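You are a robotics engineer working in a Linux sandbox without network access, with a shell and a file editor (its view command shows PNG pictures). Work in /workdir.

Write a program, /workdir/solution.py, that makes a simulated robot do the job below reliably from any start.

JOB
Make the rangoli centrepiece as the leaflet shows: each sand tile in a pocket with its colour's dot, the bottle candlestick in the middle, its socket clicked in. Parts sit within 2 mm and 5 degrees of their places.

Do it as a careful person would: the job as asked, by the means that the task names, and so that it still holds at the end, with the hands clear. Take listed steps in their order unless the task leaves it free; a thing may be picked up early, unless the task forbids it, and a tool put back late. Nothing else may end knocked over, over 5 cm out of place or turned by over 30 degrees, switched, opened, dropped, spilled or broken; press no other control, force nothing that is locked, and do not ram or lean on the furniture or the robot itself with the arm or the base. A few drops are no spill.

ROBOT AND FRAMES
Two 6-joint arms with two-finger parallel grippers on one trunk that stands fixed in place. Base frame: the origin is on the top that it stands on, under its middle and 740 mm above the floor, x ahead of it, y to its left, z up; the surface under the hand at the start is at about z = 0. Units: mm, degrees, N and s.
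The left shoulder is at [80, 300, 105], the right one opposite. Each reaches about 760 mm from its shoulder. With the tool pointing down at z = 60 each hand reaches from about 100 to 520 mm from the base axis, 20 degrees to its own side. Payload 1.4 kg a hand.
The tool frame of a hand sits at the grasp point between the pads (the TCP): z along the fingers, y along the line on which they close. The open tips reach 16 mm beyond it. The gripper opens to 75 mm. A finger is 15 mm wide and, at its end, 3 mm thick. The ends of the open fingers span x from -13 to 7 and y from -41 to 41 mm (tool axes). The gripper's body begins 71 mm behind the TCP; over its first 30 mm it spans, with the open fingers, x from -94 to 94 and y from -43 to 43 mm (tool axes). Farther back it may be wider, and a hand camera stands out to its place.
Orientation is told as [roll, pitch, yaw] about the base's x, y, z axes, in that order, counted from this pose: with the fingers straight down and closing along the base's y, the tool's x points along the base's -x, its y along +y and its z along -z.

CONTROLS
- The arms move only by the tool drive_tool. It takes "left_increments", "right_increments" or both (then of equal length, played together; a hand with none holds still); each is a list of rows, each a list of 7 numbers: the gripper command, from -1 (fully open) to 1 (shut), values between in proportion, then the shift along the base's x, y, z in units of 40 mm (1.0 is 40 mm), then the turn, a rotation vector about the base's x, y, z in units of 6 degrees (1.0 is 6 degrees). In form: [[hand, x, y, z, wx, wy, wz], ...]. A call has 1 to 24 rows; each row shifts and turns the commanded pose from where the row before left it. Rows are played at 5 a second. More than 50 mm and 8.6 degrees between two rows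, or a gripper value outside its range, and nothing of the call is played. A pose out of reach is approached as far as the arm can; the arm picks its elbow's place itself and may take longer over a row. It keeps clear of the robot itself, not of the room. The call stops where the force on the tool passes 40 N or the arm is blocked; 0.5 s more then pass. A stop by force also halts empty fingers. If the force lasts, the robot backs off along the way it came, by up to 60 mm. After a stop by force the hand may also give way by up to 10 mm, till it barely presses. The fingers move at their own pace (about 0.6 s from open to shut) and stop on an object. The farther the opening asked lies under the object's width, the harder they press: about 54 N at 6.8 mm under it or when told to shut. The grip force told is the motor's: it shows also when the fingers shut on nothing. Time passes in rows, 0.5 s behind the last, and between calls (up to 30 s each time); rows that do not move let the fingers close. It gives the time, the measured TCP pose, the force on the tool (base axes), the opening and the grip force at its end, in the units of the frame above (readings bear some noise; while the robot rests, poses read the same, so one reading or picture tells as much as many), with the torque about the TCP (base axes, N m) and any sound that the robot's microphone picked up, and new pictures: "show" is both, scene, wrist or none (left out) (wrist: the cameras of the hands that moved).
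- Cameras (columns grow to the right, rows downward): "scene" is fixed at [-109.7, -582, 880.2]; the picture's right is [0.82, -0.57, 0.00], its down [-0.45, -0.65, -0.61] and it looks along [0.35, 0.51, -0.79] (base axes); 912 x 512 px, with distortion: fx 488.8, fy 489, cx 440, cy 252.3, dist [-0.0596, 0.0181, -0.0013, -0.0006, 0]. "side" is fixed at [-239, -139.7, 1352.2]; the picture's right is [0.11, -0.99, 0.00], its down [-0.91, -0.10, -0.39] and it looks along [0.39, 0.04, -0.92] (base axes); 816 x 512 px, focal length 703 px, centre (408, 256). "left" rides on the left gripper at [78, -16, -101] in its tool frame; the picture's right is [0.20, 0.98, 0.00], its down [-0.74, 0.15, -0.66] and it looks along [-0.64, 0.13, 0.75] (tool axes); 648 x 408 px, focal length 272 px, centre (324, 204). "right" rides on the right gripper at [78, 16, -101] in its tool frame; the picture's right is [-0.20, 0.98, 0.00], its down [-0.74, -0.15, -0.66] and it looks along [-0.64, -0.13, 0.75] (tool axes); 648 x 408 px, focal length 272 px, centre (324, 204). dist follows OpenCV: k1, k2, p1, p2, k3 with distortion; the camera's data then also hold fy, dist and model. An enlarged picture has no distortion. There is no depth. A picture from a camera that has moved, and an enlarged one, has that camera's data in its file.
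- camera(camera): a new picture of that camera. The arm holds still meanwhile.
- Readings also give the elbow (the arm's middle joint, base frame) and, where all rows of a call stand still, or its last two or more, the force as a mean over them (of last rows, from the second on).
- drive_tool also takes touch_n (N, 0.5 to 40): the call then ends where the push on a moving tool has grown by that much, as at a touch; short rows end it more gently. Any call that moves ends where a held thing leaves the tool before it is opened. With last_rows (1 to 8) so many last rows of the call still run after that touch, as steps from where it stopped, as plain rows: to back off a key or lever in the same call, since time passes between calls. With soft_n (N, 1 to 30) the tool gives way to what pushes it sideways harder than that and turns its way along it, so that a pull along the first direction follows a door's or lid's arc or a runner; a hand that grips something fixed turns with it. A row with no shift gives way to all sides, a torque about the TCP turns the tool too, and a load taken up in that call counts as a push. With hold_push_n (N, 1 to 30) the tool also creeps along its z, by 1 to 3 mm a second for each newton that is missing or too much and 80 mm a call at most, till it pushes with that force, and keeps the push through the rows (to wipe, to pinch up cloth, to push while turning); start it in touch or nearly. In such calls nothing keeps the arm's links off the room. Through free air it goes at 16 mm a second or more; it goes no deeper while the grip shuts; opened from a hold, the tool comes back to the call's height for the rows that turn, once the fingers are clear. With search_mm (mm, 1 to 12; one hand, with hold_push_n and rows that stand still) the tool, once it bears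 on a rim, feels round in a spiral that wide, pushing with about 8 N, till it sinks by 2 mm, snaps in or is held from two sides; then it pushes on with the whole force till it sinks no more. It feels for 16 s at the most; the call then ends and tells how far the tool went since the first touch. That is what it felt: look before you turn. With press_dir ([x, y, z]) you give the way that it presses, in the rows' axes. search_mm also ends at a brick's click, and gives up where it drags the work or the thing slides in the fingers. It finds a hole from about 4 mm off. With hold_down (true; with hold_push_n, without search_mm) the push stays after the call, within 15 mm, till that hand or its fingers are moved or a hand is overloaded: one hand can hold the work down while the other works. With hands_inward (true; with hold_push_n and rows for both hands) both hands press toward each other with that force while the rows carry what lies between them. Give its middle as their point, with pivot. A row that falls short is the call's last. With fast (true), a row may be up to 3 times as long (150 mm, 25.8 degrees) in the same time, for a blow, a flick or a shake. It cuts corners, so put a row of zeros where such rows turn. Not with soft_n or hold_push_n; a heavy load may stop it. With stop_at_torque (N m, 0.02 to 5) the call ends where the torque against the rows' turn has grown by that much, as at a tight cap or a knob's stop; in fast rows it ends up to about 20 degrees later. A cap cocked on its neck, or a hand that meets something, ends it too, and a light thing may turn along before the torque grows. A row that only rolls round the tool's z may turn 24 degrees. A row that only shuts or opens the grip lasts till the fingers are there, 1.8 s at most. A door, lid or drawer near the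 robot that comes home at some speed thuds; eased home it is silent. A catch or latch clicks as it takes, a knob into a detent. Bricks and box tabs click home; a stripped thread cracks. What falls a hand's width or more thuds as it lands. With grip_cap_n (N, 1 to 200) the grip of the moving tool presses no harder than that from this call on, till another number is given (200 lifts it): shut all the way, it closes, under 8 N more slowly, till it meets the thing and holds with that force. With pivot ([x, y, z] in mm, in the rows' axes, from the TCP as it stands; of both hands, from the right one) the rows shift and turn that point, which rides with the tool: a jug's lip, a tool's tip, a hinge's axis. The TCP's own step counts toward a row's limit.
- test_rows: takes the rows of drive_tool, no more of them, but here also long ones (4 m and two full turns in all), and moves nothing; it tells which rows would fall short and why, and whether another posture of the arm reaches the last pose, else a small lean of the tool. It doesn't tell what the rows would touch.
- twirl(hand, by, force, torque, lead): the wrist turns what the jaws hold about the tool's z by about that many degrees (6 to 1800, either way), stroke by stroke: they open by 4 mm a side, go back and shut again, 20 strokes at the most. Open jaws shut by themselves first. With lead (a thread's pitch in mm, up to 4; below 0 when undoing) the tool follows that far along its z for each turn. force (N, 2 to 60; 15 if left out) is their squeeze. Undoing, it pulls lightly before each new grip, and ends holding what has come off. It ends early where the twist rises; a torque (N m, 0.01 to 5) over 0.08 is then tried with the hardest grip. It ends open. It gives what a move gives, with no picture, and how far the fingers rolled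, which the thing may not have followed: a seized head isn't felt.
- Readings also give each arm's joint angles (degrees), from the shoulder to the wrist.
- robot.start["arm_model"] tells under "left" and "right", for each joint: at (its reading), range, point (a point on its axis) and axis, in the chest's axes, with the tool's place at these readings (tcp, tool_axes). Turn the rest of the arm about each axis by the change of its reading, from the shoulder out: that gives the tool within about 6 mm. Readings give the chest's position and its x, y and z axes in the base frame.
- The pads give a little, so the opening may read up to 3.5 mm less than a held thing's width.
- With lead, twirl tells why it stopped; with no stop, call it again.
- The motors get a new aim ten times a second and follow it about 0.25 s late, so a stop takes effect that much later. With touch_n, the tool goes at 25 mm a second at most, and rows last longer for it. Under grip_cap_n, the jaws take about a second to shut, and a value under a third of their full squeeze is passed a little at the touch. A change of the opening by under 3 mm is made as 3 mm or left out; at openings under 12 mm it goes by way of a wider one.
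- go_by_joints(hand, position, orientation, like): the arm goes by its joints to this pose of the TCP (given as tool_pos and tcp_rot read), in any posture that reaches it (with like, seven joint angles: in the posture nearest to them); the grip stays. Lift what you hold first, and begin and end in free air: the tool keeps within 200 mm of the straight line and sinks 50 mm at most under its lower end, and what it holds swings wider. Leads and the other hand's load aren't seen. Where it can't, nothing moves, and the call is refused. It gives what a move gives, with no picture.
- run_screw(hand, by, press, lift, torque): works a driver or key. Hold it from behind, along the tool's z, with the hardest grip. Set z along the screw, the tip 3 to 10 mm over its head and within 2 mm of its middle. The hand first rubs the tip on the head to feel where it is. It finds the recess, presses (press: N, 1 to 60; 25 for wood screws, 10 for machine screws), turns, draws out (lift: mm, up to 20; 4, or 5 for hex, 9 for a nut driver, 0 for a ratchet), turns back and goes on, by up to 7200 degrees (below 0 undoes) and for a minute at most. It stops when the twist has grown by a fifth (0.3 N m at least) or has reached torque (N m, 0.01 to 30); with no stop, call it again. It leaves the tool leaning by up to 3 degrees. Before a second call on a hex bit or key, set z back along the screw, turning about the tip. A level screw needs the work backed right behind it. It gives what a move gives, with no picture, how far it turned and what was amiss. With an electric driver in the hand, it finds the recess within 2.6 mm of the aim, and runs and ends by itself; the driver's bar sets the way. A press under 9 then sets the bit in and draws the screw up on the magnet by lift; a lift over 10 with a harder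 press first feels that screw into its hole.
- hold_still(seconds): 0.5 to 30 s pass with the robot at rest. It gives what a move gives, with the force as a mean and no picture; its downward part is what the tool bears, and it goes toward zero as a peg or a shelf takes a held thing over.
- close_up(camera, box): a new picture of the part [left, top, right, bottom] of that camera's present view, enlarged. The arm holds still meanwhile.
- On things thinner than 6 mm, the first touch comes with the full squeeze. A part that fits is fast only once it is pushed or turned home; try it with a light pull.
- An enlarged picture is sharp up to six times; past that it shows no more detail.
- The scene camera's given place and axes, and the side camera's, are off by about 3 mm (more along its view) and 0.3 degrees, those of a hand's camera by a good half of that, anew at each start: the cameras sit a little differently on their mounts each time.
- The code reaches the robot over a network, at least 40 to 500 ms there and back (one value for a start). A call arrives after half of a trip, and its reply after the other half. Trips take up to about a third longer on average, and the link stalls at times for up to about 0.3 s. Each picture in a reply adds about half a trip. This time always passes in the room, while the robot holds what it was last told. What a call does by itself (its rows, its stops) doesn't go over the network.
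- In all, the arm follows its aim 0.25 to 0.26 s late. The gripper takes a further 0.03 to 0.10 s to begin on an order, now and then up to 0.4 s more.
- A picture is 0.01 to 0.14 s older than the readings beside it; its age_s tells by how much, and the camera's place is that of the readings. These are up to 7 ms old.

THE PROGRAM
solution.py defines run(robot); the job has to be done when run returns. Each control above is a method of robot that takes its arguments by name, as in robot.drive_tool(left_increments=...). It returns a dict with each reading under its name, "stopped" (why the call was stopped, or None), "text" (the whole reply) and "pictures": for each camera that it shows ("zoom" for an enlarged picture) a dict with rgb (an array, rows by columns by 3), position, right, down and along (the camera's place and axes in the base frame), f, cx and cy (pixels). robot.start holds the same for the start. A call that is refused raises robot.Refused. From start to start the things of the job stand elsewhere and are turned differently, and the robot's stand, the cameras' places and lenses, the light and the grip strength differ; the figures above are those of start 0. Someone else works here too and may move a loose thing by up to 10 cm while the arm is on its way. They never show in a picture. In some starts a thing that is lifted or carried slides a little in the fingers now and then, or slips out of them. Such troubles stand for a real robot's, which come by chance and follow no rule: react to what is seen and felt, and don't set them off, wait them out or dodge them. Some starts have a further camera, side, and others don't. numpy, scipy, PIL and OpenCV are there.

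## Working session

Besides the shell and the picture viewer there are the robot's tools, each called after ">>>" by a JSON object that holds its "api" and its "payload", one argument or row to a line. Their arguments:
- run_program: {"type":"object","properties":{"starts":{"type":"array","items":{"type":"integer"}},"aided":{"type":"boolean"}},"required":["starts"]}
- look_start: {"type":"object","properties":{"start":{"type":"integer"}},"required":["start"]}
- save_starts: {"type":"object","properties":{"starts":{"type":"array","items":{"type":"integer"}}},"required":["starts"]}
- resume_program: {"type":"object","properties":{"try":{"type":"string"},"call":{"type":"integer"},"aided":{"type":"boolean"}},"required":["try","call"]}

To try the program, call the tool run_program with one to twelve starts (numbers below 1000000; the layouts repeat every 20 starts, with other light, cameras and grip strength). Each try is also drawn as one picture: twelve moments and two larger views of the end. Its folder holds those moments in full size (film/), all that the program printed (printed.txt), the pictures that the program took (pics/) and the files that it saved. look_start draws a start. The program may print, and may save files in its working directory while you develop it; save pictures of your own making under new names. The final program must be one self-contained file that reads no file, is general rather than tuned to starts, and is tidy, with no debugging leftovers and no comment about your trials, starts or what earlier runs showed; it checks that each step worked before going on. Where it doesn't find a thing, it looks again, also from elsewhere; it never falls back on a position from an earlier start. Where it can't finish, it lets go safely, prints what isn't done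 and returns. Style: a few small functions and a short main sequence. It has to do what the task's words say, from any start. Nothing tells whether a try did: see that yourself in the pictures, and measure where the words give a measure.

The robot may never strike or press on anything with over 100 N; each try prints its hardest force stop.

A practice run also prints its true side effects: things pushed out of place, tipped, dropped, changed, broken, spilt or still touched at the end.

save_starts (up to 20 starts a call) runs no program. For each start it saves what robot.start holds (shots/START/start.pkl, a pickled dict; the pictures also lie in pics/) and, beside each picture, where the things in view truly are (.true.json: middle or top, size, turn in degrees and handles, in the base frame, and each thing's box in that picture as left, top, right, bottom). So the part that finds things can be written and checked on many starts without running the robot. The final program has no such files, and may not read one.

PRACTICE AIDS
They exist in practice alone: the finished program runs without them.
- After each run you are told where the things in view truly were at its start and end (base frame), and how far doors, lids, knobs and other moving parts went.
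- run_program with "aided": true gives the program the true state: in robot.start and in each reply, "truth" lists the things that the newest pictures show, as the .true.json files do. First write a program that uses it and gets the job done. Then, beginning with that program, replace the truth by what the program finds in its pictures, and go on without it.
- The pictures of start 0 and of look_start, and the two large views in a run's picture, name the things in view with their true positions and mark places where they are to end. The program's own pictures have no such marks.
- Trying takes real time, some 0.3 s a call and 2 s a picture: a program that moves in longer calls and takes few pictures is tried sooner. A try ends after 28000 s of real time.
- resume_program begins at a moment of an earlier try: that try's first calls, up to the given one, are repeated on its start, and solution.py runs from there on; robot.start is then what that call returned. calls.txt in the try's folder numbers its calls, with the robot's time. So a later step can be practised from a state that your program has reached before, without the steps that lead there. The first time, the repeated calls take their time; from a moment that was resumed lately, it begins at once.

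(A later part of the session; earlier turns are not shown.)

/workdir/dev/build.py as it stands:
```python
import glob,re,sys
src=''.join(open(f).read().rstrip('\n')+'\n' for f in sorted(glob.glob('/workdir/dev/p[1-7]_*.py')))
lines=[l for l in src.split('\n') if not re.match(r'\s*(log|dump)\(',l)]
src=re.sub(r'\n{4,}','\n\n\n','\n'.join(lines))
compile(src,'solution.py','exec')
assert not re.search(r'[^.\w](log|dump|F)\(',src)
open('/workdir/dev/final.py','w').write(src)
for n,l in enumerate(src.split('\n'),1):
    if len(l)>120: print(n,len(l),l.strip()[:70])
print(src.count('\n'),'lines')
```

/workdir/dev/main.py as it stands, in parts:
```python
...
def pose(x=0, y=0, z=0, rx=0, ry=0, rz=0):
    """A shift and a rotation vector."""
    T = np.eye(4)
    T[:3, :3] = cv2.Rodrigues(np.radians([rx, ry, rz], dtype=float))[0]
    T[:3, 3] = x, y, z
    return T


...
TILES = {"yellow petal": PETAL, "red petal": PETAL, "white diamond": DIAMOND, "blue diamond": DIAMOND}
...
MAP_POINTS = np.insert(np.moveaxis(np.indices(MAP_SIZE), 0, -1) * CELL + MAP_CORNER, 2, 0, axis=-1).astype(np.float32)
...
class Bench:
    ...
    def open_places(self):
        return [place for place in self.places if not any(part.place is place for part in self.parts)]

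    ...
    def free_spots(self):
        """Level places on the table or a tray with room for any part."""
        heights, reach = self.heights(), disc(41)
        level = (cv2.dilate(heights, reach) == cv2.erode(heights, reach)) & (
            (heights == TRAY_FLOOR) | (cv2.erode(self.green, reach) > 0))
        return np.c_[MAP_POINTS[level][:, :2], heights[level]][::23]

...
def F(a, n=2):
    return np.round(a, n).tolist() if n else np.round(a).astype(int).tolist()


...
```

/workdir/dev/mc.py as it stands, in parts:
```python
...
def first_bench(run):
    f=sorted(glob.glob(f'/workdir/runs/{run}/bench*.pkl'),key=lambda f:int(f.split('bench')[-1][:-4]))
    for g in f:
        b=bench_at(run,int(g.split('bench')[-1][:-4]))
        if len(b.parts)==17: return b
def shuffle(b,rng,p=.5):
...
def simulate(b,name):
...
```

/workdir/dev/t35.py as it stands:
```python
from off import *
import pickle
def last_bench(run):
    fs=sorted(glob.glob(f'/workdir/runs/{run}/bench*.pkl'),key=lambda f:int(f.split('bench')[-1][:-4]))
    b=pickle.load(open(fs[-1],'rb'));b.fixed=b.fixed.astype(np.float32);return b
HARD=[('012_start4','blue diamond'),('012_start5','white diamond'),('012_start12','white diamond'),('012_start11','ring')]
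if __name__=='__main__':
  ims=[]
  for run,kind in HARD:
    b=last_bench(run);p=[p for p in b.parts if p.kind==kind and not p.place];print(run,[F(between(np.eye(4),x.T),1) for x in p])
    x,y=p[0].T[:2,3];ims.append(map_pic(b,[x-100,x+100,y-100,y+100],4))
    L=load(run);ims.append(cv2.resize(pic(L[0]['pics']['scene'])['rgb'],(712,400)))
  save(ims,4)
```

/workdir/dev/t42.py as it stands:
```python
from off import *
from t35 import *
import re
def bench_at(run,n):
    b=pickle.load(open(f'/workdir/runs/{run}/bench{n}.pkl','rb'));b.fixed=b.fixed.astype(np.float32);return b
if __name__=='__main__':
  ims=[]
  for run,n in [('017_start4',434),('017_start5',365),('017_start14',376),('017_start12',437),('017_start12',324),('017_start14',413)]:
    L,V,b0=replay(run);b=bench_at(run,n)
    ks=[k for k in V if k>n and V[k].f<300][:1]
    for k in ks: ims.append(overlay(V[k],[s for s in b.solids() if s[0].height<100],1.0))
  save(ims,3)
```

```bash
cd /workdir/dev; cat mc.py | head -70; cat > mc3.py <<'EOF'
"""offline: the ring at random free spots near the right arm's foot"""
from mc import *
runs=sorted(r for r in os.listdir('../runs') if r[:3] in('026','027','028','032') and glob.glob(f'../runs/{r}/bench*.pkl'))
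for seed in range(int(sys.argv[1]),int(sys.argv[2])):
    b=first_bench(runs[seed%len(runs)]);rng=np.random.default_rng(seed)
    if b is None: continue
    for a in b.arms:
        x,y,_=MAP_POINTS[b.table].T;a.walls=max(x.max(),680),min(y.min(),-540),max(y.max(),540)
    for part in b.parts:
        if part.kind in TILES and not part.place:
            part.place=next(p for p in b.open_places() if p.kind==part.kind);part.T=b.slate@part.place.T
    shuffle(b,rng,1)
    if seed%3:
        part=next(p for p in b.parts if p.kind=='ring');S=b.free_spots();S=S[S[:,0]>110];d=norm(S[:,:2]-[60,-300],axis=1);S=S[(d>105)&(d<200)]
        if len(S): part.T=pose(*S[rng.integers(len(S))]);print(part.kind,F(part.T[:3,3],0),end=' ')
    simulate(b,f'{seed}')
EOF
(timeout 500 python mc3.py 0 20 > mc3a.txt 2>&1 & sleep 2; timeout 500 python mc3.py 20 40 > mc3b.txt 2>&1; wait); cut -c1-200 mc3a.txt mc3b.txt
```

```text
"""offline: shuffle parts and plan the whole job"""
from t42 import *
import time,sys,copy
def first_bench(run):
    f=sorted(glob.glob(f'/workdir/runs/{run}/bench*.pkl'),key=lambda f:int(f.split('bench')[-1][:-4]))
    for g in f:
        b=bench_at(run,int(g.split('bench')[-1][:-4]))
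        if len(b.parts)==17: return b
def shuffle(b,rng,p=.5):
    for part in b.parts:
        if part.place or rng.random()>p: continue
        H=cv2.dilate(b.heights([part]),disc(3))
        for _ in range(200):
            T=pose(*(part.T[:2,3]+rng.uniform(-80,80,2)),rz=rng.uniform(0,360));sk=SHAPES[part.kind].skin*[1,1,0]
            h=H[cells(apply(T,np.vstack([sk,sk*.7,sk*.4])))];r=min(norm(T[:2,3]-arm_base(a.hand)[:2]) for a in b.arms)
            if np.ptp(h)==0 and h[0] in(0,6) and 105<r<470 and T[0,3]>130 and b.table[cells(T[:3,3])]:
                part.T=pose(z=h[0])@T;break
def simulate(b,name):
    t=time.time();out=[]
    for a in b.arms: a.q=a.rest;a.tried=[];a.load=None
    for form in STEPS:
        while places:=[p for p in b.open_places() if p.kind.endswith(form)]:
            try:
                if len(out)>40: raise Trouble('LOOP')
                m=b.plan(places);arm,part=m.arm,m.part;arm.opening=m.grasp.opening
                for o in b.arms:
                    if o is not arm and abs(o.q-o.rest).max()>5: route(o,o.rest,Room(b.heights()));o.q=o.rest
                route(arm,arm.angles(m.start@m.grasp.T@STANDOFF),Room(b.heights()))
                b.forget(part);arm.load=part;part.held=inv(m.grasp.T);arm.width=m.grasp.width;arm.q=arm.angles(pose(z=LIFT)@m.start@m.grasp.T)
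                route(arm,arm.angles(pose(z=m.place.slide+LIFT if m.place else LIFT)@m.goal@m.grasp.T),Room(b.heights()))
                arm.load=None;arm.q=arm.angles(m.goal@m.grasp.T@STANDOFF);part.T=m.goal;part.place=m.place;b.parts.append(part)
                if not m.place or m.price>17: out.append(f"{form_of(part.kind)[:2]}{'' if m.place else '*' if m.grasp.exact else '~'}{'' if part.kind.endswith(form) else '!'}{m.price:.0f}")
            except Trouble as e:
                out.append('FAIL '+str(e)+str([F(p.T[:2,3],0) for p in b.parts if not p.place and p.kind.endswith(form)]));b.arms[0].load=b.arms[1].load=None
                pickle.dump(b,open(f'fail_{name}.pkl','wb'));print(name,round(time.time()-t),*out,flush=True);return
    print(name,round(time.time()-t),*out,flush=True)
if __name__=='__main__':
    runs=sorted(r for r in os.listdir('../runs') if r.startswith('018'))
    for seed in range(int(sys.argv[1]),int(sys.argv[2])):
        b=first_bench(runs[seed%len(runs)]);shuffle(b,np.random.default_rng(seed));simulate(b,f'{seed}')
0 9
ring [206, -266, 0] 1 7
ring [156, -442, 0] 2 8
3 7
ring [124, -472, 0] 4 9
ring [148, -402, 0] 5 18 ri*15
6 8
ring [242, -338, 6] 7 8
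ring [112, -482, 0] 8 8
9 6
ring [144, -460, 0] 10 8
ring [158, -246, 0] 11 18 ri~16
12 9
ring [126, -484, 0] 13 8
ring [180, -302, 0] 14 18 ri*14
15 9
ring [218, -318, 6] 16 8
ring [120, -480, 0] 17 9
18 7
ring [148, -370, 0] 19 19 ri*15
ring [112, -136, 0] 20 8
21 13 so~12
22 8
ring [124, -486, 0] 23 8
24 13 so*7
ring [140, -164, 0] 25 6
ring [122, -470, 0] 26 8
27 23 ri~15 so*10
ring [176, -270, 0] 28 17 ri*15
ring [220, -412, 6] 29 9
30 7
ring [138, -448, 0] 31 8
ring [140, -444, 0] 32 8
33 21 ri~19
ring [178, -348, 6] 34 8
ring [146, -218, 0] 35 8
36 8
ring [138, -166, 0] 37 7
ring [112, -146, 0] 38 8
39 7
```

```bash
cd /workdir/dev; python build.py; cp final.py ../solution.py; python -m py_compile ../solution.py && echo ok
```

```text
1487 lines
ok
```

>>> {"api": "run_program", "payload": {
  "starts": [10010,20010,20011,20012,20013,20014,20015,20016,20017,20018,20019,20031]
}}

```text
start 10010: the program ran to its end; ended at 1208 s after 602 calls; force stops 0; side effects: none; picture: runs/044_start10010/film.png
truly, at the start (base frame, mm): rangoli slate middle [266.0, -120.0, 10.0], turned 4.0 degrees; red petal tile middle [263.0, 264.0, 15.0], turned -45.0 degrees; yellow petal tile middle [321.0, 169.0, 15.0], turned 19.0 degrees; red petal tile middle [454.0, -6.0, 9.0], turned 34.0 degrees; yellow petal tile middle [257.0, 103.0, 15.0], turned 176.0 degrees; red petal tile middle [349.0, 277.0, 15.0], turned 9.0 degrees; yellow petal tile middle [418.0, 97.0, 15.0], turned 135.0 degrees; blue diamond tile middle [317.0, 93.0, 15.0], turned 102.0 degrees; white diamond tile middle [478.0, 212.0, 15.0], turned 132.0 degrees; blue diamond tile middle [441.0, 161.0, 15.0], turned 6.0 degrees; white diamond tile middle [190.0, 248.0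, 9.0], turned 93.0 degrees; blue diamond tile middle [349.0, 219.0, 15.0], turned 6.0 degrees; white diamond tile middle [441.0, 277.0, 15.0], turned -4.0 degrees; striped stubby bottle middle [369.0, -364.0, 81.0], turned -99.0 degrees; orange neck ring middle [222.0, -322.0, 12.0], turned -93.0 degrees; drip dish middle [306.0, -472.0, 12.0], turned 90.0 degrees
truly, at the end (base frame, mm): rangoli slate middle [266.0, -120.0, 10.0], turned 4.0 degrees; red petal tile middle [209.0, -158.0, 23.0], turned -146.0 degrees; yellow petal tile middle [272.0, -189.0, 23.0], turned -86.0 degrees; red petal tile middle [262.0, -49.0, 23.0], turned 94.0 degrees; yellow petal tile middle [204.0, -89.0, 23.0], turned 154.0 degrees; red petal tile middle [330.0, -150.0, 23.0], turned -26.0 degrees; yellow petal tile middle [325.0, -80.0, 23.0], turned 34.0 degrees; blue diamond tile middle [225.0, -205.0, 23.0], turned 64.0 degrees; white diamond tile middle [171.0, -126.0, 23.0], turned 4.0 degrees; blue diamond tile middle [362.0, -113.0, 23.0], turned 4.0 degrees; white diamond tile middle [320.0, -198.0, 23.0], turned -55.0 degrees; blue diamond tile middle [213.0, -41.0, 23.0], turned -56.0 degrees; white diamond tile middle [309.0, -34.0, 23.0], turned 64.0 degrees; striped stubby bottle middle [267.0, -120.0, 89.0], turned -48.0 degrees; orange neck ring middle [267.0, -120.0, 128.0], turned -27.0 degrees; drip dish middle [267.0, -120.0, 174.0], turned 157.0 degrees

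start 20010: the program ran to its end; ended at 1139 s after 617 calls; force stops 0; side effects: none; picture: runs/044_start20010/film.png
truly, at the start (base frame, mm): rangoli slate middle [266.0, -120.0, 10.0], turned 4.0 degrees; red petal tile middle [263.0, 264.0, 15.0], turned -45.0 degrees; yellow petal tile middle [321.0, 169.0, 15.0], turned 19.0 degrees; red petal tile middle [454.0, -6.0, 9.0], turned 34.0 degrees; yellow petal tile middle [257.0, 103.0, 15.0], turned 176.0 degrees; red petal tile middle [349.0, 277.0, 15.0], turned 9.0 degrees; yellow petal tile middle [418.0, 97.0, 15.0], turned 135.0 degrees; blue diamond tile middle [317.0, 93.0, 15.0], turned 102.0 degrees; white diamond tile middle [478.0, 212.0, 15.0], turned 132.0 degrees; blue diamond tile middle [441.0, 161.0, 15.0], turned 6.0 degrees; white diamond tile middle [190.0, 248.0, 9.0], turned 93.0 degrees; blue diamond tile middle [349.0, 219.0, 15.0], turned 6.0 degrees; white diamond tile middle [441.0, 277.0, 15.0], turned -4.0 degrees; striped stubby bottle middle [369.0, -364.0, 81.0], turned -99.0 degrees; orange neck ring middle [222.0, -322.0, 12.0], turned -93.0 degrees; drip dish middle [306.0, -472.0, 12.0], turned 90.0 degrees
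truly, at the end (base frame, mm): rangoli slate middle [266.0, -120.0, 10.0], turned 4.0 degrees; red petal tile middle [208.0, -159.0, 23.0], turned -146.0 degrees; yellow petal tile middle [325.0, -80.0, 23.0], turned 34.0 degrees; red petal tile middle [262.0, -50.0, 23.0], turned 94.0 degrees; yellow petal tile middle [204.0, -89.0, 23.0], turned 154.0 degrees; red petal tile middle [330.0, -150.0, 23.0], turned -26.0 degrees; yellow petal tile middle [271.0, -189.0, 23.0], turned -86.0 degrees; blue diamond tile middle [225.0, -205.0, 23.0], turned 64.0 degrees; white diamond tile middle [172.0, -126.0, 23.0], turned 4.0 degrees; blue diamond tile middle [362.0, -113.0, 23.0], turned 4.0 degrees; white diamond tile middle [319.0, -198.0, 23.0], turned -55.0 degrees; blue diamond tile middle [214.0, -41.0, 23.0], turned -56.0 degrees; white diamond tile middle [308.0, -34.0, 23.0], turned 64.0 degrees; striped stubby bottle middle [267.0, -120.0, 89.0], turned -43.0 degrees; orange neck ring middle [267.0, -120.0, 128.0], turned -27.0 degrees; drip dish middle [267.0, -120.0, 174.0], turned 156.0 degrees

start 20011: the program ran to its end; ended at 1121 s after 572 calls; force stops 0; side effects: none; picture: runs/044_start20011/film.png
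truly, at the start (base frame, mm): rangoli slate middle [227.0, -99.0, 10.0], turned -91.0 degrees; red petal tile middle [215.0, 222.0, 15.0], turned -10.0 degrees; yellow petal tile middle [305.0, 161.0, 15.0], turned 170.0 degrees; red petal tile middle [399.0, 215.0, 15.0], turned 7.0 degrees; yellow petal tile middle [217.0, 128.0, 15.0], turned 47.0 degrees; red petal tile middle [309.0, 277.0, 15.0], turned 7.0 degrees; yellow petal tile middle [422.0, 81.0, 15.0], turned 11.0 degrees; blue diamond tile middle [332.0, 108.0, 15.0], turned 33.0 degrees; white diamond tile middle [217.0, 280.0, 15.0], turned 4.0 degrees; blue diamond tile middle [371.0, 167.0, 15.0], turned -163.0 degrees; white diamond tile middle [141.0, 170.0, 9.0], turned -96.0 degrees; blue diamond tile middle [307.0, 219.0, 15.0], turned 4.0 degrees; white diamond tile middle [401.0, 273.0, 15.0], turned -6.0 degrees; striped stubby bottle middle [309.0, -346.0, 81.0], turned -91.0 degrees; orange neck ring middle [157.0, -345.0, 12.0], turned 165.0 degrees; drip dish middle [232.0, -476.0, 12.0], turned 52.0 degrees
truly, at the end (base frame, mm): rangoli slate middle [227.0, -99.0, 10.0], turned -91.0 degrees; red petal tile middle [194.0, -38.0, 23.0], turned 119.0 degrees; yellow petal tile middle [264.0, -39.0, 23.0], turned 59.0 degrees; red petal tile middle [191.0, -159.0, 23.0], turned -121.0 degrees; yellow petal tile middle [157.0, -97.0, 23.0], turned 178.0 degrees; red petal tile middle [297.0, -101.0, 23.0], turned -1.0 degrees; yellow petal tile middle [261.0, -161.0, 23.0], turned -61.0 degrees; blue diamond tile middle [145.0, -49.0, 23.0], turned 149.0 degrees; white diamond tile middle [229.0, -4.0, 23.0], turned -91.0 degrees; blue diamond tile middle [225.0, -194.0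, 23.0], turned 89.0 degrees; white diamond tile middle [143.0, -145.0, 23.0], turned 29.0 degrees; blue diamond tile middle [311.0, -53.0, 23.0], turned 29.0 degrees; white diamond tile middle [308.0, -149.0, 23.0], turned -31.0 degrees; striped stubby bottle middle [228.0, -99.0, 89.0], turned -31.0 degrees; orange neck ring middle [228.0, -100.0, 128.0], turned 134.0 degrees; drip dish middle [228.0, -99.0, 174.0], turned 172.0 degrees
Trouble: something has been moved

start 20012: the program ran to its end; ended at 1124 s after 612 calls; force stops 0; side effects: none; picture: runs/044_start20012/film.png
truly, at the start (base frame, mm): rangoli slate middle [275.0, -105.0, 10.0], turned -90.0 degrees; red petal tile middle [298.0, 202.0, 15.0], turned -136.0 degrees; yellow petal tile middle [149.0, 3.0, 9.0], turned -108.0 degrees; red petal tile middle [372.0, 223.0, 15.0], turned -99.0 degrees; yellow petal tile middle [237.0, 94.0, 15.0], turned 136.0 degrees; red petal tile middle [303.0, 283.0, 15.0], turned 8.0 degrees; yellow petal tile middle [392.0, 108.0, 15.0], turned -9.0 degrees; blue diamond tile middle [305.0, 99.0, 15.0], turned 30.0 degrees; white diamond tile middle [443.0, 19.0, 9.0], turned 27.0 degrees; blue diamond tile middle [430.0, 174.0, 15.0], turned -52.0 degrees; white diamond tile middle [428.0, 231.0, 15.0], turned -143.0 degrees; blue diamond tile middle [223.0, 163.0, 15.0], turned 131.0 degrees; white diamond tile middle [438.0, 285.0, 15.0], turned -92.0 degrees; striped stubby bottle middle [304.0, -336.0, 81.0], turned -84.0 degrees; orange neck ring middle [435.0, -312.0, 6.0], turned 157.0 degrees; drip dish middle [222.0, -459.0, 12.0], turned 99.0 degrees
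truly, at the end (base frame, mm): rangoli slate middle [275.0, -105.0, 10.0], turned -90.0 degrees; red petal tile middle [240.0, -44.0, 23.0], turned 120.0 degrees; yellow petal tile middle [206.0, -105.0, 23.0], turned 180.0 degrees; red petal tile middle [345.0, -105.0, 23.0], turned 0.0 degrees; yellow petal tile middle [310.0, -166.0, 23.0], turned -60.0 degrees; red petal tile middle [240.0, -166.0, 23.0], turned -120.0 degrees; yellow petal tile middle [310.0, -44.0, 23.0], turned 60.0 degrees; blue diamond tile middle [358.0, -57.0, 23.0], turned 31.0 degrees; white diamond tile middle [275.0, -10.0, 23.0], turned 90.0 degrees; blue diamond tile middle [275.0, -201.0, 23.0], turned -90.0 degrees; white diamond tile middle [358.0, -153.0, 23.0], turned 149.0 degrees; blue diamond tile middle [193.0, -57.0, 23.0], turned 150.0 degrees; white diamond tile middle [193.0, -152.0, 23.0], turned -150.0 degrees; striped stubby bottle middle [276.0, -105.0, 89.0], turned -40.0 degrees; orange neck ring middle [276.0, -105.0, 128.0], turned -159.0 degrees; drip dish middle [276.0, -105.0, 174.0], turned -156.0 degrees
Trouble: something has been moved

start 20013: the program ran to its end; ended at 1042 s after 603 calls; force stops 0; side effects: none; picture: runs/044_start20013/film.png
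truly, at the start (base frame, mm): rangoli slate middle [300.0, -73.0, 10.0], turned -87.0 degrees; red petal tile middle [257.0, 269.0, 15.0], turned -8.0 degrees; yellow petal tile middle [349.0, 211.0, 15.0], turned 172.0 degrees; red petal tile middle [441.0, 269.0, 15.0], turned 9.0 degrees; yellow petal tile middle [257.0, 153.0, 15.0], turned 176.0 degrees; red petal tile middle [349.0, 327.0, 15.0], turned 9.0 degrees; yellow petal tile middle [441.0, 153.0, 15.0], turned -8.0 degrees; blue diamond tile middle [326.0, 127.0, 15.0], turned 154.0 degrees; white diamond tile middle [257.0, 327.0, 15.0], turned 6.0 degrees; blue diamond tile middle [441.0, 211.0, 15.0], turned 6.0 degrees; white diamond tile middle [190.0, 247.0, 9.0], turned 45.0 degrees; blue diamond tile middle [349.0, 269.0, 15.0], turned 6.0 degrees; white diamond tile middle [441.0, 327.0, 15.0], turned -4.0 degrees; striped stubby bottle middle [385.0, -275.0, 81.0], turned -90.0 degrees; orange neck ring middle [319.0, -254.0, 12.0], turned 174.0 degrees; drip dish middle [241.0, -305.0, 12.0], turned -150.0 degrees
truly, at the end (base frame, mm): rangoli slate middle [300.0, -73.0, 10.0], turned -87.0 degrees; red petal tile middle [370.0, -69.0, 23.0], turned 3.0 degrees; yellow petal tile middle [230.0, -76.0, 23.0], turned -177.0 degrees; red petal tile middle [269.0, -135.0, 23.0], turned -117.0 degrees; yellow petal tile middle [332.0, -11.0, 23.0], turned 63.0 degrees; red petal tile middle [262.0, -14.0, 23.0], turned 123.0 degrees; yellow petal tile middle [339.0, -132.0, 23.0], turned -57.0 degrees; blue diamond tile middle [305.0, -168.0, 23.0], turned 93.0 degrees; white diamond tile middle [296.0, 22.0, 23.0], turned -87.0 degrees; blue diamond tile middle [380.0, -21.0, 23.0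], turned 33.0 degrees; white diamond tile middle [385.0, -116.0, 23.0], turned -27.0 degrees; blue diamond tile middle [216.0, -29.0, 23.0], turned -27.0 degrees; white diamond tile middle [221.0, -124.0, 23.0], turned -147.0 degrees; striped stubby bottle middle [301.0, -73.0, 89.0], turned -37.0 degrees; orange neck ring middle [301.0, -73.0, 128.0], turned 150.0 degrees; drip dish middle [301.0, -73.0, 174.0], turned -72.0 degrees

start 20014: the program ran to its end; ended at 1103 s after 618 calls; force stops 0; side effects: none; picture: runs/044_start20014/film.png
truly, at the start (base frame, mm): rangoli slate middle [298.0, -108.0, 10.0], turned 9.0 degrees; red petal tile middle [257.0, 219.0, 15.0], turned -8.0 degrees; yellow petal tile middle [349.0, 161.0, 15.0], turned 172.0 degrees; red petal tile middle [409.0, 279.0, 15.0], turned 9.0 degrees; yellow petal tile middle [228.0, 101.0, 15.0], turned -115.0 degrees; red petal tile middle [322.0, 277.0, 15.0], turned -156.0 degrees; yellow petal tile middle [444.0, 86.0, 15.0], turned 152.0 degrees; blue diamond tile middle [349.0, 103.0, 15.0], turned 3.0 degrees; white diamond tile middle [192.0, 228.0, 9.0], turned -82.0 degrees; blue diamond tile middle [413.0, 188.0, 15.0], turned -133.0 degrees; white diamond tile middle [257.0, 161.0, 15.0], turned 3.0 degrees; blue diamond tile middle [326.0, 226.0, 15.0], turned -179.0 degrees; white diamond tile middle [518.0, 201.0, 9.0], turned 68.0 degrees; striped stubby bottle middle [355.0, -351.0, 81.0], turned -88.0 degrees; orange neck ring middle [307.0, -482.0, 12.0], turned -23.0 degrees; drip dish middle [211.0, -447.0, 12.0], turned -134.0 degrees
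truly, at the end (base frame, mm): rangoli slate middle [298.0, -108.0, 10.0], turned 9.0 degrees; red petal tile middle [364.0, -132.0, 23.0], turned -21.0 degrees; yellow petal tile middle [233.0, -82.0, 23.0], turned 159.0 degrees; red petal tile middle [244.0, -152.0, 23.0], turned -140.0 degrees; yellow petal tile middle [309.0, -177.0, 23.0], turned -81.0 degrees; red petal tile middle [287.0, -38.0, 23.0], turned 100.0 degrees; yellow petal tile middle [353.0, -63.0, 23.0], turned 39.0 degrees; blue diamond tile middle [392.0, -92.0, 23.0], turned 9.0 degrees; white diamond tile middle [205.0, -123.0, 23.0], turned -171.0 degrees; blue diamond tile middle [264.0, -197.0, 23.0], turned -110.0 degrees; white diamond tile middle [332.0, -19.0, 23.0], turned 68.0 degrees; blue diamond tile middle [238.0, -33.0, 23.0], turned 130.0 degrees; white diamond tile middle [358.0, -181.0, 23.0], turned -51.0 degrees; striped stubby bottle middle [299.0, -107.0, 89.0], turned -37.0 degrees; orange neck ring middle [299.0, -108.0, 128.0], turned 134.0 degrees; drip dish middle [300.0, -107.0, 174.0], turned -96.0 degrees
Trouble: something has been moved
Trouble: the white diamond is not where it was
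Trouble: the white diamond is not where it was

start 20015: the program ran to its end; ended at 1244 s after 662 calls; force stops 0; side effects: none; picture: runs/044_start20015/film.png
truly, at the start (base frame, mm): rangoli slate middle [290.0, -108.0, 10.0], turned 7.0 degrees; red petal tile middle [257.0, 219.0, 15.0], turned -8.0 degrees; yellow petal tile middle [349.0, 161.0, 15.0], turned 172.0 degrees; red petal tile middle [441.0, 219.0, 15.0], turned 9.0 degrees; yellow petal tile middle [257.0, 103.0, 15.0], turned 176.0 degrees; red petal tile middle [349.0, 277.0, 15.0], turned 9.0 degrees; yellow petal tile middle [472.0, 156.0, 15.0], turned -76.0 degrees; blue diamond tile middle [360.0, 78.0, 15.0], turned 41.0 degrees; white diamond tile middle [257.0, 277.0, 15.0], turned 6.0 degrees; blue diamond tile middle [492.0, 18.0, 9.0], turned 48.0 degrees; white diamond tile middle [193.0, 79.0, 9.0], turned -124.0 degrees; blue diamond tile middle [349.0, 219.0, 15.0], turned 6.0 degrees; white diamond tile middle [441.0, 277.0, 15.0], turned -4.0 degrees; striped stubby bottle middle [352.0, -360.0, 81.0], turned -104.0 degrees; orange neck ring middle [262.0, -361.0, 12.0], turned -127.0 degrees; drip dish middle [251.0, -461.0, 12.0], turned -40.0 degrees
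truly, at the end (base frame, mm): rangoli slate middle [290.0, -108.0, 10.0], turned 7.0 degrees; red petal tile middle [234.0, -150.0, 23.0], turned -143.0 degrees; yellow petal tile middle [226.0, -81.0, 23.0], turned 157.0 degrees; red petal tile middle [282.0, -39.0, 23.0], turned 97.0 degrees; yellow petal tile middle [346.0, -66.0, 23.0], turned 37.0 degrees; red petal tile middle [354.0, -137.0, 23.0], turned -24.0 degrees; yellow petal tile middle [298.0, -178.0, 23.0], turned -83.0 degrees; blue diamond tile middle [252.0, -195.0, 23.0], turned 66.0 degrees; white diamond tile middle [328.0, -21.0, 23.0], turned 66.0 degrees; blue diamond tile middle [384.0, -98.0, 23.0], turned 7.0 degrees; white diamond tile middle [346.0, -184.0, 23.0], turned -54.0 degrees; blue diamond tile middle [234.0, -32.0, 23.0], turned -53.0 degrees; white diamond tile middle [196.0, -119.0, 23.0], turned -174.0 degrees; striped stubby bottle middle [290.0, -109.0, 89.0], turned -52.0 degrees; orange neck ring middle [290.0, -109.0, 128.0], turned -39.0 degrees; drip dish middle [291.0, -109.0, 174.0], turned 73.0 degrees
Trouble: something has been moved

start 20016: the program ran to its end; ended at 1058 s after 572 calls; force stops 0; side effects: none; picture: runs/044_start20016/film.png
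truly, at the start (base frame, mm): rangoli slate middle [325.0, -105.0, 10.0], turned -90.0 degrees; red petal tile middle [257.0, 219.0, 15.0], turned -8.0 degrees; yellow petal tile middle [349.0, 161.0, 15.0], turned 172.0 degrees; red petal tile middle [472.0, 236.0, 15.0], turned -163.0 degrees; yellow petal tile middle [282.0, 103.0, 15.0], turned -176.0 degrees; red petal tile middle [396.0, 285.0, 15.0], turned -153.0 degrees; yellow petal tile middle [441.0, 103.0, 15.0], turned -8.0 degrees; blue diamond tile middle [361.0, 45.0, 9.0], turned 2.0 degrees; white diamond tile middle [257.0, 277.0, 15.0], turned 6.0 degrees; blue diamond tile middle [445.0, 171.0, 15.0], turned -169.0 degrees; white diamond tile middle [381.0, 107.0, 15.0], turned -106.0 degrees; blue diamond tile middle [349.0, 219.0, 15.0], turned 6.0 degrees; white diamond tile middle [484.0, -1.0, 9.0], turned 103.0 degrees; striped stubby bottle middle [350.0, -348.0, 81.0], turned -78.0 degrees; orange neck ring middle [231.0, -367.0, 12.0], turned -78.0 degrees; drip dish middle [239.0, -484.0, 12.0], turned 172.0 degrees
truly, at the end (base frame, mm): rangoli slate middle [325.0, -105.0, 10.0], turned -90.0 degrees; red petal tile middle [395.0, -105.0, 23.0], turned 0.0 degrees; yellow petal tile middle [360.0, -44.0, 23.0], turned 60.0 degrees; red petal tile middle [290.0, -165.0, 23.0], turned -120.0 degrees; yellow petal tile middle [255.0, -105.0, 23.0], turned -180.0 degrees; red petal tile middle [290.0, -44.0, 23.0], turned 120.0 degrees; yellow petal tile middle [360.0, -166.0, 23.0], turned -60.0 degrees; blue diamond tile middle [325.0, -200.0, 23.0], turned -89.0 degrees; white diamond tile middle [325.0, -9.0, 23.0], turned -90.0 degrees; blue diamond tile middle [408.0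, -57.0, 23.0], turned -149.0 degrees; white diamond tile middle [243.0, -152.0, 23.0], turned -150.0 degrees; blue diamond tile middle [243.0, -57.0, 23.0], turned -30.0 degrees; white diamond tile middle [408.0, -153.0, 23.0], turned -30.0 degrees; striped stubby bottle middle [326.0, -105.0, 89.0], turned -33.0 degrees; orange neck ring middle [326.0, -105.0, 128.0], turned 14.0 degrees; drip dish middle [327.0, -105.0, 174.0], turned -159.0 degrees

start 20017: the program ran to its end; ended at 923 s after 564 calls; force stops 0; side effects: none; picture: runs/044_start20017/film.png
truly, at the start (base frame, mm): rangoli slate middle [231.0, 91.0, 10.0], turned 87.0 degrees; red petal tile middle [222.0, 411.0, 15.0], turned -2.0 degrees; yellow petal tile middle [320.0, 363.0, 15.0], turned 178.0 degrees; red petal tile middle [405.0, 430.0, 15.0], turned 15.0 degrees; yellow petal tile middle [234.0, 296.0, 15.0], turned -178.0 degrees; red petal tile middle [308.0, 478.0, 15.0], turned 15.0 degrees; yellow petal tile middle [417.0, 314.0, 15.0], turned -2.0 degrees; blue diamond tile middle [325.0, 305.0, 15.0], turned 9.0 degrees; white diamond tile middle [207.0, 472.0, 15.0], turned -23.0 degrees; blue diamond tile middle [411.0, 372.0, 15.0], turned 12.0 degrees; white diamond tile middle [228.0, 354.0, 15.0], turned 9.0 degrees; blue diamond tile middle [314.0, 421.0, 15.0], turned 12.0 degrees; white diamond tile middle [489.0, 206.0, 9.0], turned -93.0 degrees; striped stubby bottle middle [311.0, -134.0, 81.0], turned -87.0 degrees; orange neck ring middle [470.0, -192.0, 6.0], turned 77.0 degrees; drip dish middle [197.0, -255.0, 12.0], turned -87.0 degrees
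truly, at the end (base frame, mm): rangoli slate middle [231.0, 91.0, 10.0], turned 87.0 degrees; red petal tile middle [270.0, 150.0, 23.0], turned 57.0 degrees; yellow petal tile middle [194.0, 33.0, 23.0], turned -123.0 degrees; red petal tile middle [162.0, 95.0, 23.0], turned 177.0 degrees; yellow petal tile middle [199.0, 154.0, 23.0], turned 117.0 degrees; red petal tile middle [263.0, 30.0, 23.0], turned -63.0 degrees; yellow petal tile middle [301.0, 88.0, 23.0], turned -2.0 degrees; blue diamond tile middle [311.0, 40.0, 23.0], turned -33.0 degrees; white diamond tile middle [316.0, 135.0, 23.0], turned 27.0 degrees; blue diamond tile middle [146.0, 48.0, 23.0], turned -153.0 degrees; white diamond tile middle [226.0, -3.0, 23.0], turned -93.0 degrees; blue diamond tile middle [236.0, 187.0, 23.0], turned -93.0 degrees; white diamond tile middle [152.0, 143.0, 23.0], turned -33.0 degrees; striped stubby bottle middle [232.0, 91.0, 89.0], turned -46.0 degrees; orange neck ring middle [232.0, 91.0, 128.0], turned 133.0 degrees; drip dish middle [232.0, 91.0, 174.0], turned -47.0 degrees

start 20018: the program ran to its end; ended at 976 s after 467 calls; force stops 0; side effects: none; picture: runs/044_start20018/film.png
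truly, at the start (base frame, mm): rangoli slate middle [236.0, -20.0, 10.0], turned 0.0 degrees; red petal tile middle [257.0, 319.0, 15.0], turned -8.0 degrees; yellow petal tile middle [349.0, 261.0, 15.0], turned 172.0 degrees; red petal tile middle [441.0, 319.0, 15.0], turned 9.0 degrees; yellow petal tile middle [258.0, 183.0, 15.0], turned 159.0 degrees; red petal tile middle [349.0, 377.0, 15.0], turned 9.0 degrees; yellow petal tile middle [441.0, 203.0, 15.0], turned -8.0 degrees; blue diamond tile middle [358.0, 190.0, 15.0], turned -112.0 degrees; white diamond tile middle [257.0, 377.0, 15.0], turned 6.0 degrees; blue diamond tile middle [441.0, 261.0, 15.0], turned 6.0 degrees; white diamond tile middle [192.0, 156.0, 9.0], turned 107.0 degrees; blue diamond tile middle [349.0, 319.0, 15.0], turned 6.0 degrees; white diamond tile middle [422.0, 376.0, 15.0], turned 176.0 degrees; striped stubby bottle middle [365.0, -251.0, 81.0], turned -101.0 degrees; orange neck ring middle [495.0, -343.0, 6.0], turned 171.0 degrees; drip dish middle [224.0, -272.0, 12.0], turned 58.0 degrees
truly, at the end (base frame, mm): rangoli slate middle [189.0, 2.0, 10.0], turned 0.0 degrees; red petal tile middle [190.0, 72.0, 23.0], turned 89.0 degrees; yellow petal tile middle [250.0, 37.0, 23.0], turned 30.0 degrees; red petal tile middle [128.0, -33.0, 23.0], turned -150.0 degrees; yellow petal tile middle [128.0, 38.0, 23.0], turned 150.0 degrees; red petal tile middle [250.0, -33.0, 23.0], turned -30.0 degrees; yellow petal tile middle [189.0, -68.0, 23.0], turned -90.0 degrees; blue diamond tile middle [142.0, -80.0, 23.0], turned -120.0 degrees; white diamond tile middle [238.0, 85.0, 23.0], turned -120.0 degrees; blue diamond tile middle [142.0, 85.0, 23.0], turned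 -60.0 degrees; white diamond tile middle [192.0, 156.0, 9.0], turned 107.0 degrees; blue diamond tile middle [284.0, 2.0, 23.0], turned 0.0 degrees; white diamond tile middle [236.0, -80.0, 23.0], turned 120.0 degrees; striped stubby bottle middle [365.0, -251.0, 81.0], turned -101.0 degrees; orange neck ring middle [495.0, -343.0, 6.0], turned 171.0 degrees; drip dish middle [224.0, -272.0, 12.0], turned 58.0 degrees
Trouble: the slate has not stood still
Trouble: no arm can bring the white diamond to its place
Trouble: no arm can bring the white diamond to its place
Trouble: no arm can bring the white diamond to its place
Trouble: no arm can bring the white diamond to its place
Trouble: no arm can bring the white diamond to its place
Trouble: no arm can bring the white diamond to its place
Trouble: no arm can bring the white diamond to its place
Not done: white diamond, bottle, ring, socket, dish, candle

start 20019: the program ran to its end; ended at 979 s after 589 calls; force stops 0; side effects: none; picture: runs/044_start20019/film.png
truly, at the start (base frame, mm): rangoli slate middle [314.0, 1.0, 10.0], turned -93.0 degrees; red petal tile middle [275.0, 326.0, 15.0], turned -137.0 degrees; yellow petal tile middle [353.0, 269.0, 15.0], turned 172.0 degrees; red petal tile middle [374.0, 215.0, 15.0], turned -7.0 degrees; yellow petal tile middle [262.0, 211.0, 15.0], turned 176.0 degrees; red petal tile middle [360.0, 378.0, 15.0], turned -161.0 degrees; yellow petal tile middle [446.0, 211.0, 15.0], turned -8.0 degrees; blue diamond tile middle [493.0, 117.0, 9.0], turned 96.0 degrees; white diamond tile middle [190.0, 356.0, 9.0], turned -118.0 degrees; blue diamond tile middle [445.0, 269.0, 15.0], turned 6.0 degrees; white diamond tile middle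 [261.0, 269.0, 15.0], turned 3.0 degrees; blue diamond tile middle [193.0, 222.0, 9.0], turned 92.0 degrees; white diamond tile middle [437.0, 393.0, 15.0], turned 161.0 degrees; striped stubby bottle middle [370.0, -245.0, 81.0], turned -104.0 degrees; orange neck ring middle [487.0, -265.0, 6.0], turned -3.0 degrees; drip dish middle [215.0, -278.0, 12.0], turned 41.0 degrees
truly, at the end (base frame, mm): rangoli slate middle [314.0, 1.0, 10.0], turned -93.0 degrees; red petal tile middle [282.0, 63.0, 23.0], turned 117.0 degrees; yellow petal tile middle [244.0, 5.0, 23.0], turned 177.0 degrees; red petal tile middle [383.0, -3.0, 23.0], turned -3.0 degrees; yellow petal tile middle [352.0, 59.0, 23.0], turned 57.0 degrees; red petal tile middle [275.0, -57.0, 23.0], turned -123.0 degrees; yellow petal tile middle [345.0, -62.0, 23.0], turned -63.0 degrees; blue diamond tile middle [308.0, -93.0, 23.0], turned 86.0 degrees; white diamond tile middle [393.0, -51.0, 23.0], turned -33.0 degrees; blue diamond tile middle [235.0, 53.0, 23.0], turned -33.0 degrees; white diamond tile middle [229.0, -41.0, 23.0], turned 26.0 degrees; blue diamond tile middle [398.0, 44.0, 23.0], turned 27.0 degrees; white diamond tile middle [319.0, 96.0, 23.0], turned 87.0 degrees; striped stubby bottle middle [314.0, 1.0, 89.0], turned -63.0 degrees; orange neck ring middle [314.0, 1.0, 128.0], turned 52.0 degrees; drip dish middle [315.0, 1.0, 174.0], turned 131.0 degrees
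Trouble: something has been moved

start 20031: the program ran to its end; ended at 1142 s after 577 calls; force stops 0; side effects: none; picture: runs/044_start20031/film.png
truly, at the start (base frame, mm): rangoli slate middle [227.0, -99.0, 10.0], turned -91.0 degrees; red petal tile middle [215.0, 222.0, 15.0], turned -10.0 degrees; yellow petal tile middle [305.0, 161.0, 15.0], turned 170.0 degrees; red petal tile middle [399.0, 215.0, 15.0], turned 7.0 degrees; yellow petal tile middle [217.0, 128.0, 15.0], turned 47.0 degrees; red petal tile middle [309.0, 277.0, 15.0], turned 7.0 degrees; yellow petal tile middle [422.0, 81.0, 15.0], turned 11.0 degrees; blue diamond tile middle [332.0, 108.0, 15.0], turned 33.0 degrees; white diamond tile middle [217.0, 280.0, 15.0], turned 4.0 degrees; blue diamond tile middle [371.0, 167.0, 15.0], turned -163.0 degrees; white diamond tile middle [141.0, 170.0, 9.0], turned -96.0 degrees; blue diamond tile middle [307.0, 219.0, 15.0], turned 4.0 degrees; white diamond tile middle [401.0, 273.0, 15.0], turned -6.0 degrees; striped stubby bottle middle [309.0, -346.0, 81.0], turned -91.0 degrees; orange neck ring middle [157.0, -345.0, 12.0], turned 165.0 degrees; drip dish middle [232.0, -476.0, 12.0], turned 52.0 degrees
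truly, at the end (base frame, mm): rangoli slate middle [227.0, -99.0, 10.0], turned -91.0 degrees; red petal tile middle [194.0, -38.0, 23.0], turned 119.0 degrees; yellow petal tile middle [264.0, -39.0, 23.0], turned 59.0 degrees; red petal tile middle [297.0, -101.0, 23.0], turned -1.0 degrees; yellow petal tile middle [157.0, -97.0, 23.0], turned 178.0 degrees; red petal tile middle [191.0, -159.0, 23.0], turned -121.0 degrees; yellow petal tile middle [261.0, -161.0, 23.0], turned -62.0 degrees; blue diamond tile middle [146.0, -49.0, 23.0], turned 149.0 degrees; white diamond tile middle [143.0, -145.0, 23.0], turned -151.0 degrees; blue diamond tile middle [225.0, -194.0, 23.0], turned 88.0 degrees; white diamond tile middle [308.0, -149.0, 23.0], turned -32.0 degrees; blue diamond tile middle [311.0, -54.0, 23.0], turned 28.0 degrees; white diamond tile middle [230.0, -4.0, 23.0], turned -92.0 degrees; striped stubby bottle middle [228.0, -99.0, 89.0], turned -31.0 degrees; orange neck ring middle [228.0, -99.0, 128.0], turned -166.0 degrees; drip dish middle [228.0, -99.0, 174.0], turned 173.0 degrees
```

```bash
cd /workdir; ls runs/044_start20018/film; ls runs/044_start20018/pics | sort -n | head -75 | tr '\n' ' '; cat dev/t42.py | head -30
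```

```text
00_0s.png
01_26s.png
02_73s.png
03_108s.png
04_138s.png
05_227s.png
06_290s.png
07_409s.png
08_519s.png
09_645s.png
10_890s.png
11_976s.png
000_left.json 000_left.png 000_right.json 000_right.png 000_scene.json 000_scene.png 000_side.json 000_side.png 006_left.json 006_left.png 009_left.json 009_left.png 011_left.json 011_left.png 014_left.json 014_left.png 016_left.json 016_left.png 019_left.json 019_left.png 021_left.json 021_left.png 024_left.json 024_left.png 026_left.json 026_left.png 029_left.json 029_left.png 033_right.json 033_right.png 035_right.json 035_right.png 038_right.json 038_right.png 040_right.json 040_right.png 043_right.json 043_right.png 045_right.json 045_right.png 048_right.json 048_right.png 050_right.json 050_right.png 053_right.json 053_right.png 055_right.json 055_right.png 059_zoom.json 059_zoom.png 062_zoom.json 062_zoom.png 066_zoom.json 066_zoom.png 069_zoom.json 069_zoom.png 075_zoom.json 075_zoom.png 077_zoom.json 077_zoom.png 079_zoom.json 079_zoom.png 083_zoom.json 083_zoom.png 090_zoom.json 090_zoom.png 094_zoom.json 094_zoom.png 096_zoom.json 096_zoom.png 098_zoom.json 098_zoom.png 100_zoom.json 100_zoom.png 105_zoom.json from off import *
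from t35 import *
import re
def bench_at(run,n):
    b=pickle.load(open(f'/workdir/runs/{run}/bench{n}.pkl','rb'));b.fixed=b.fixed.astype(np.float32);return b
if __name__=='__main__':
  ims=[]
  for run,n in [('017_start4',434),('017_start5',365),('017_start14',376),('017_start12',437),('017_start12',324),('017_start14',413)]:
    L,V,b0=replay(run);b=bench_at(run,n)
    ks=[k for k in V if k>n and V[k].f<300][:1]
    for k in ks: ims.append(overlay(V[k],[s for s in b.solids() if s[0].height<100],1.0))
  save(ims,3)
```

View /workdir/runs/044_start20018/film.png

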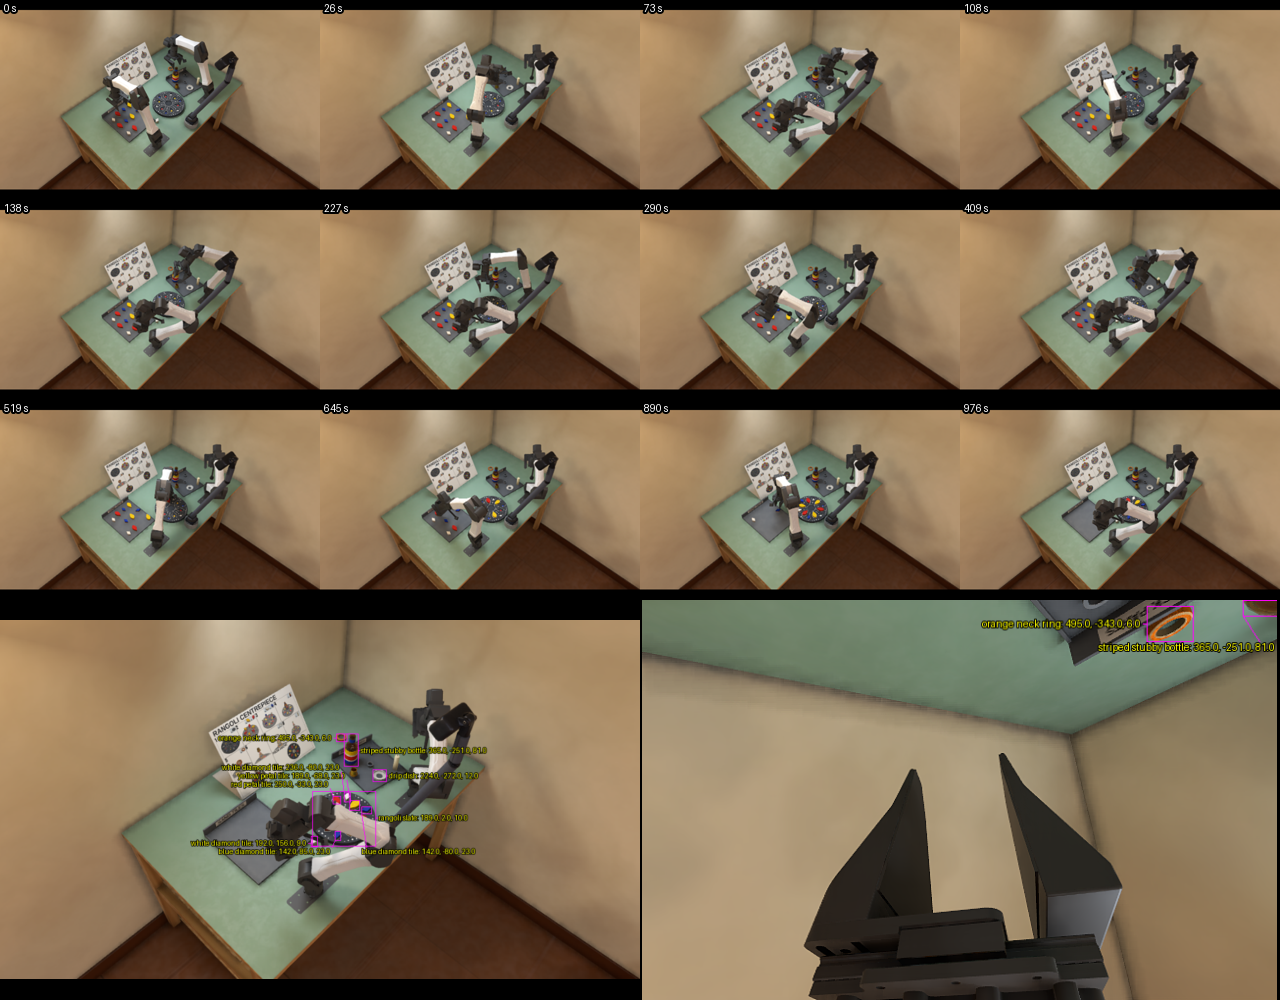

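>>> {"api": "save_starts", "payload": {
  "starts": [20018]
}}

```text
shots/20018: start.pkl, pics/000_scene.true.json, pics/000_right.true.json, pics/000_left.true.json, pics/000_side.true.json
```

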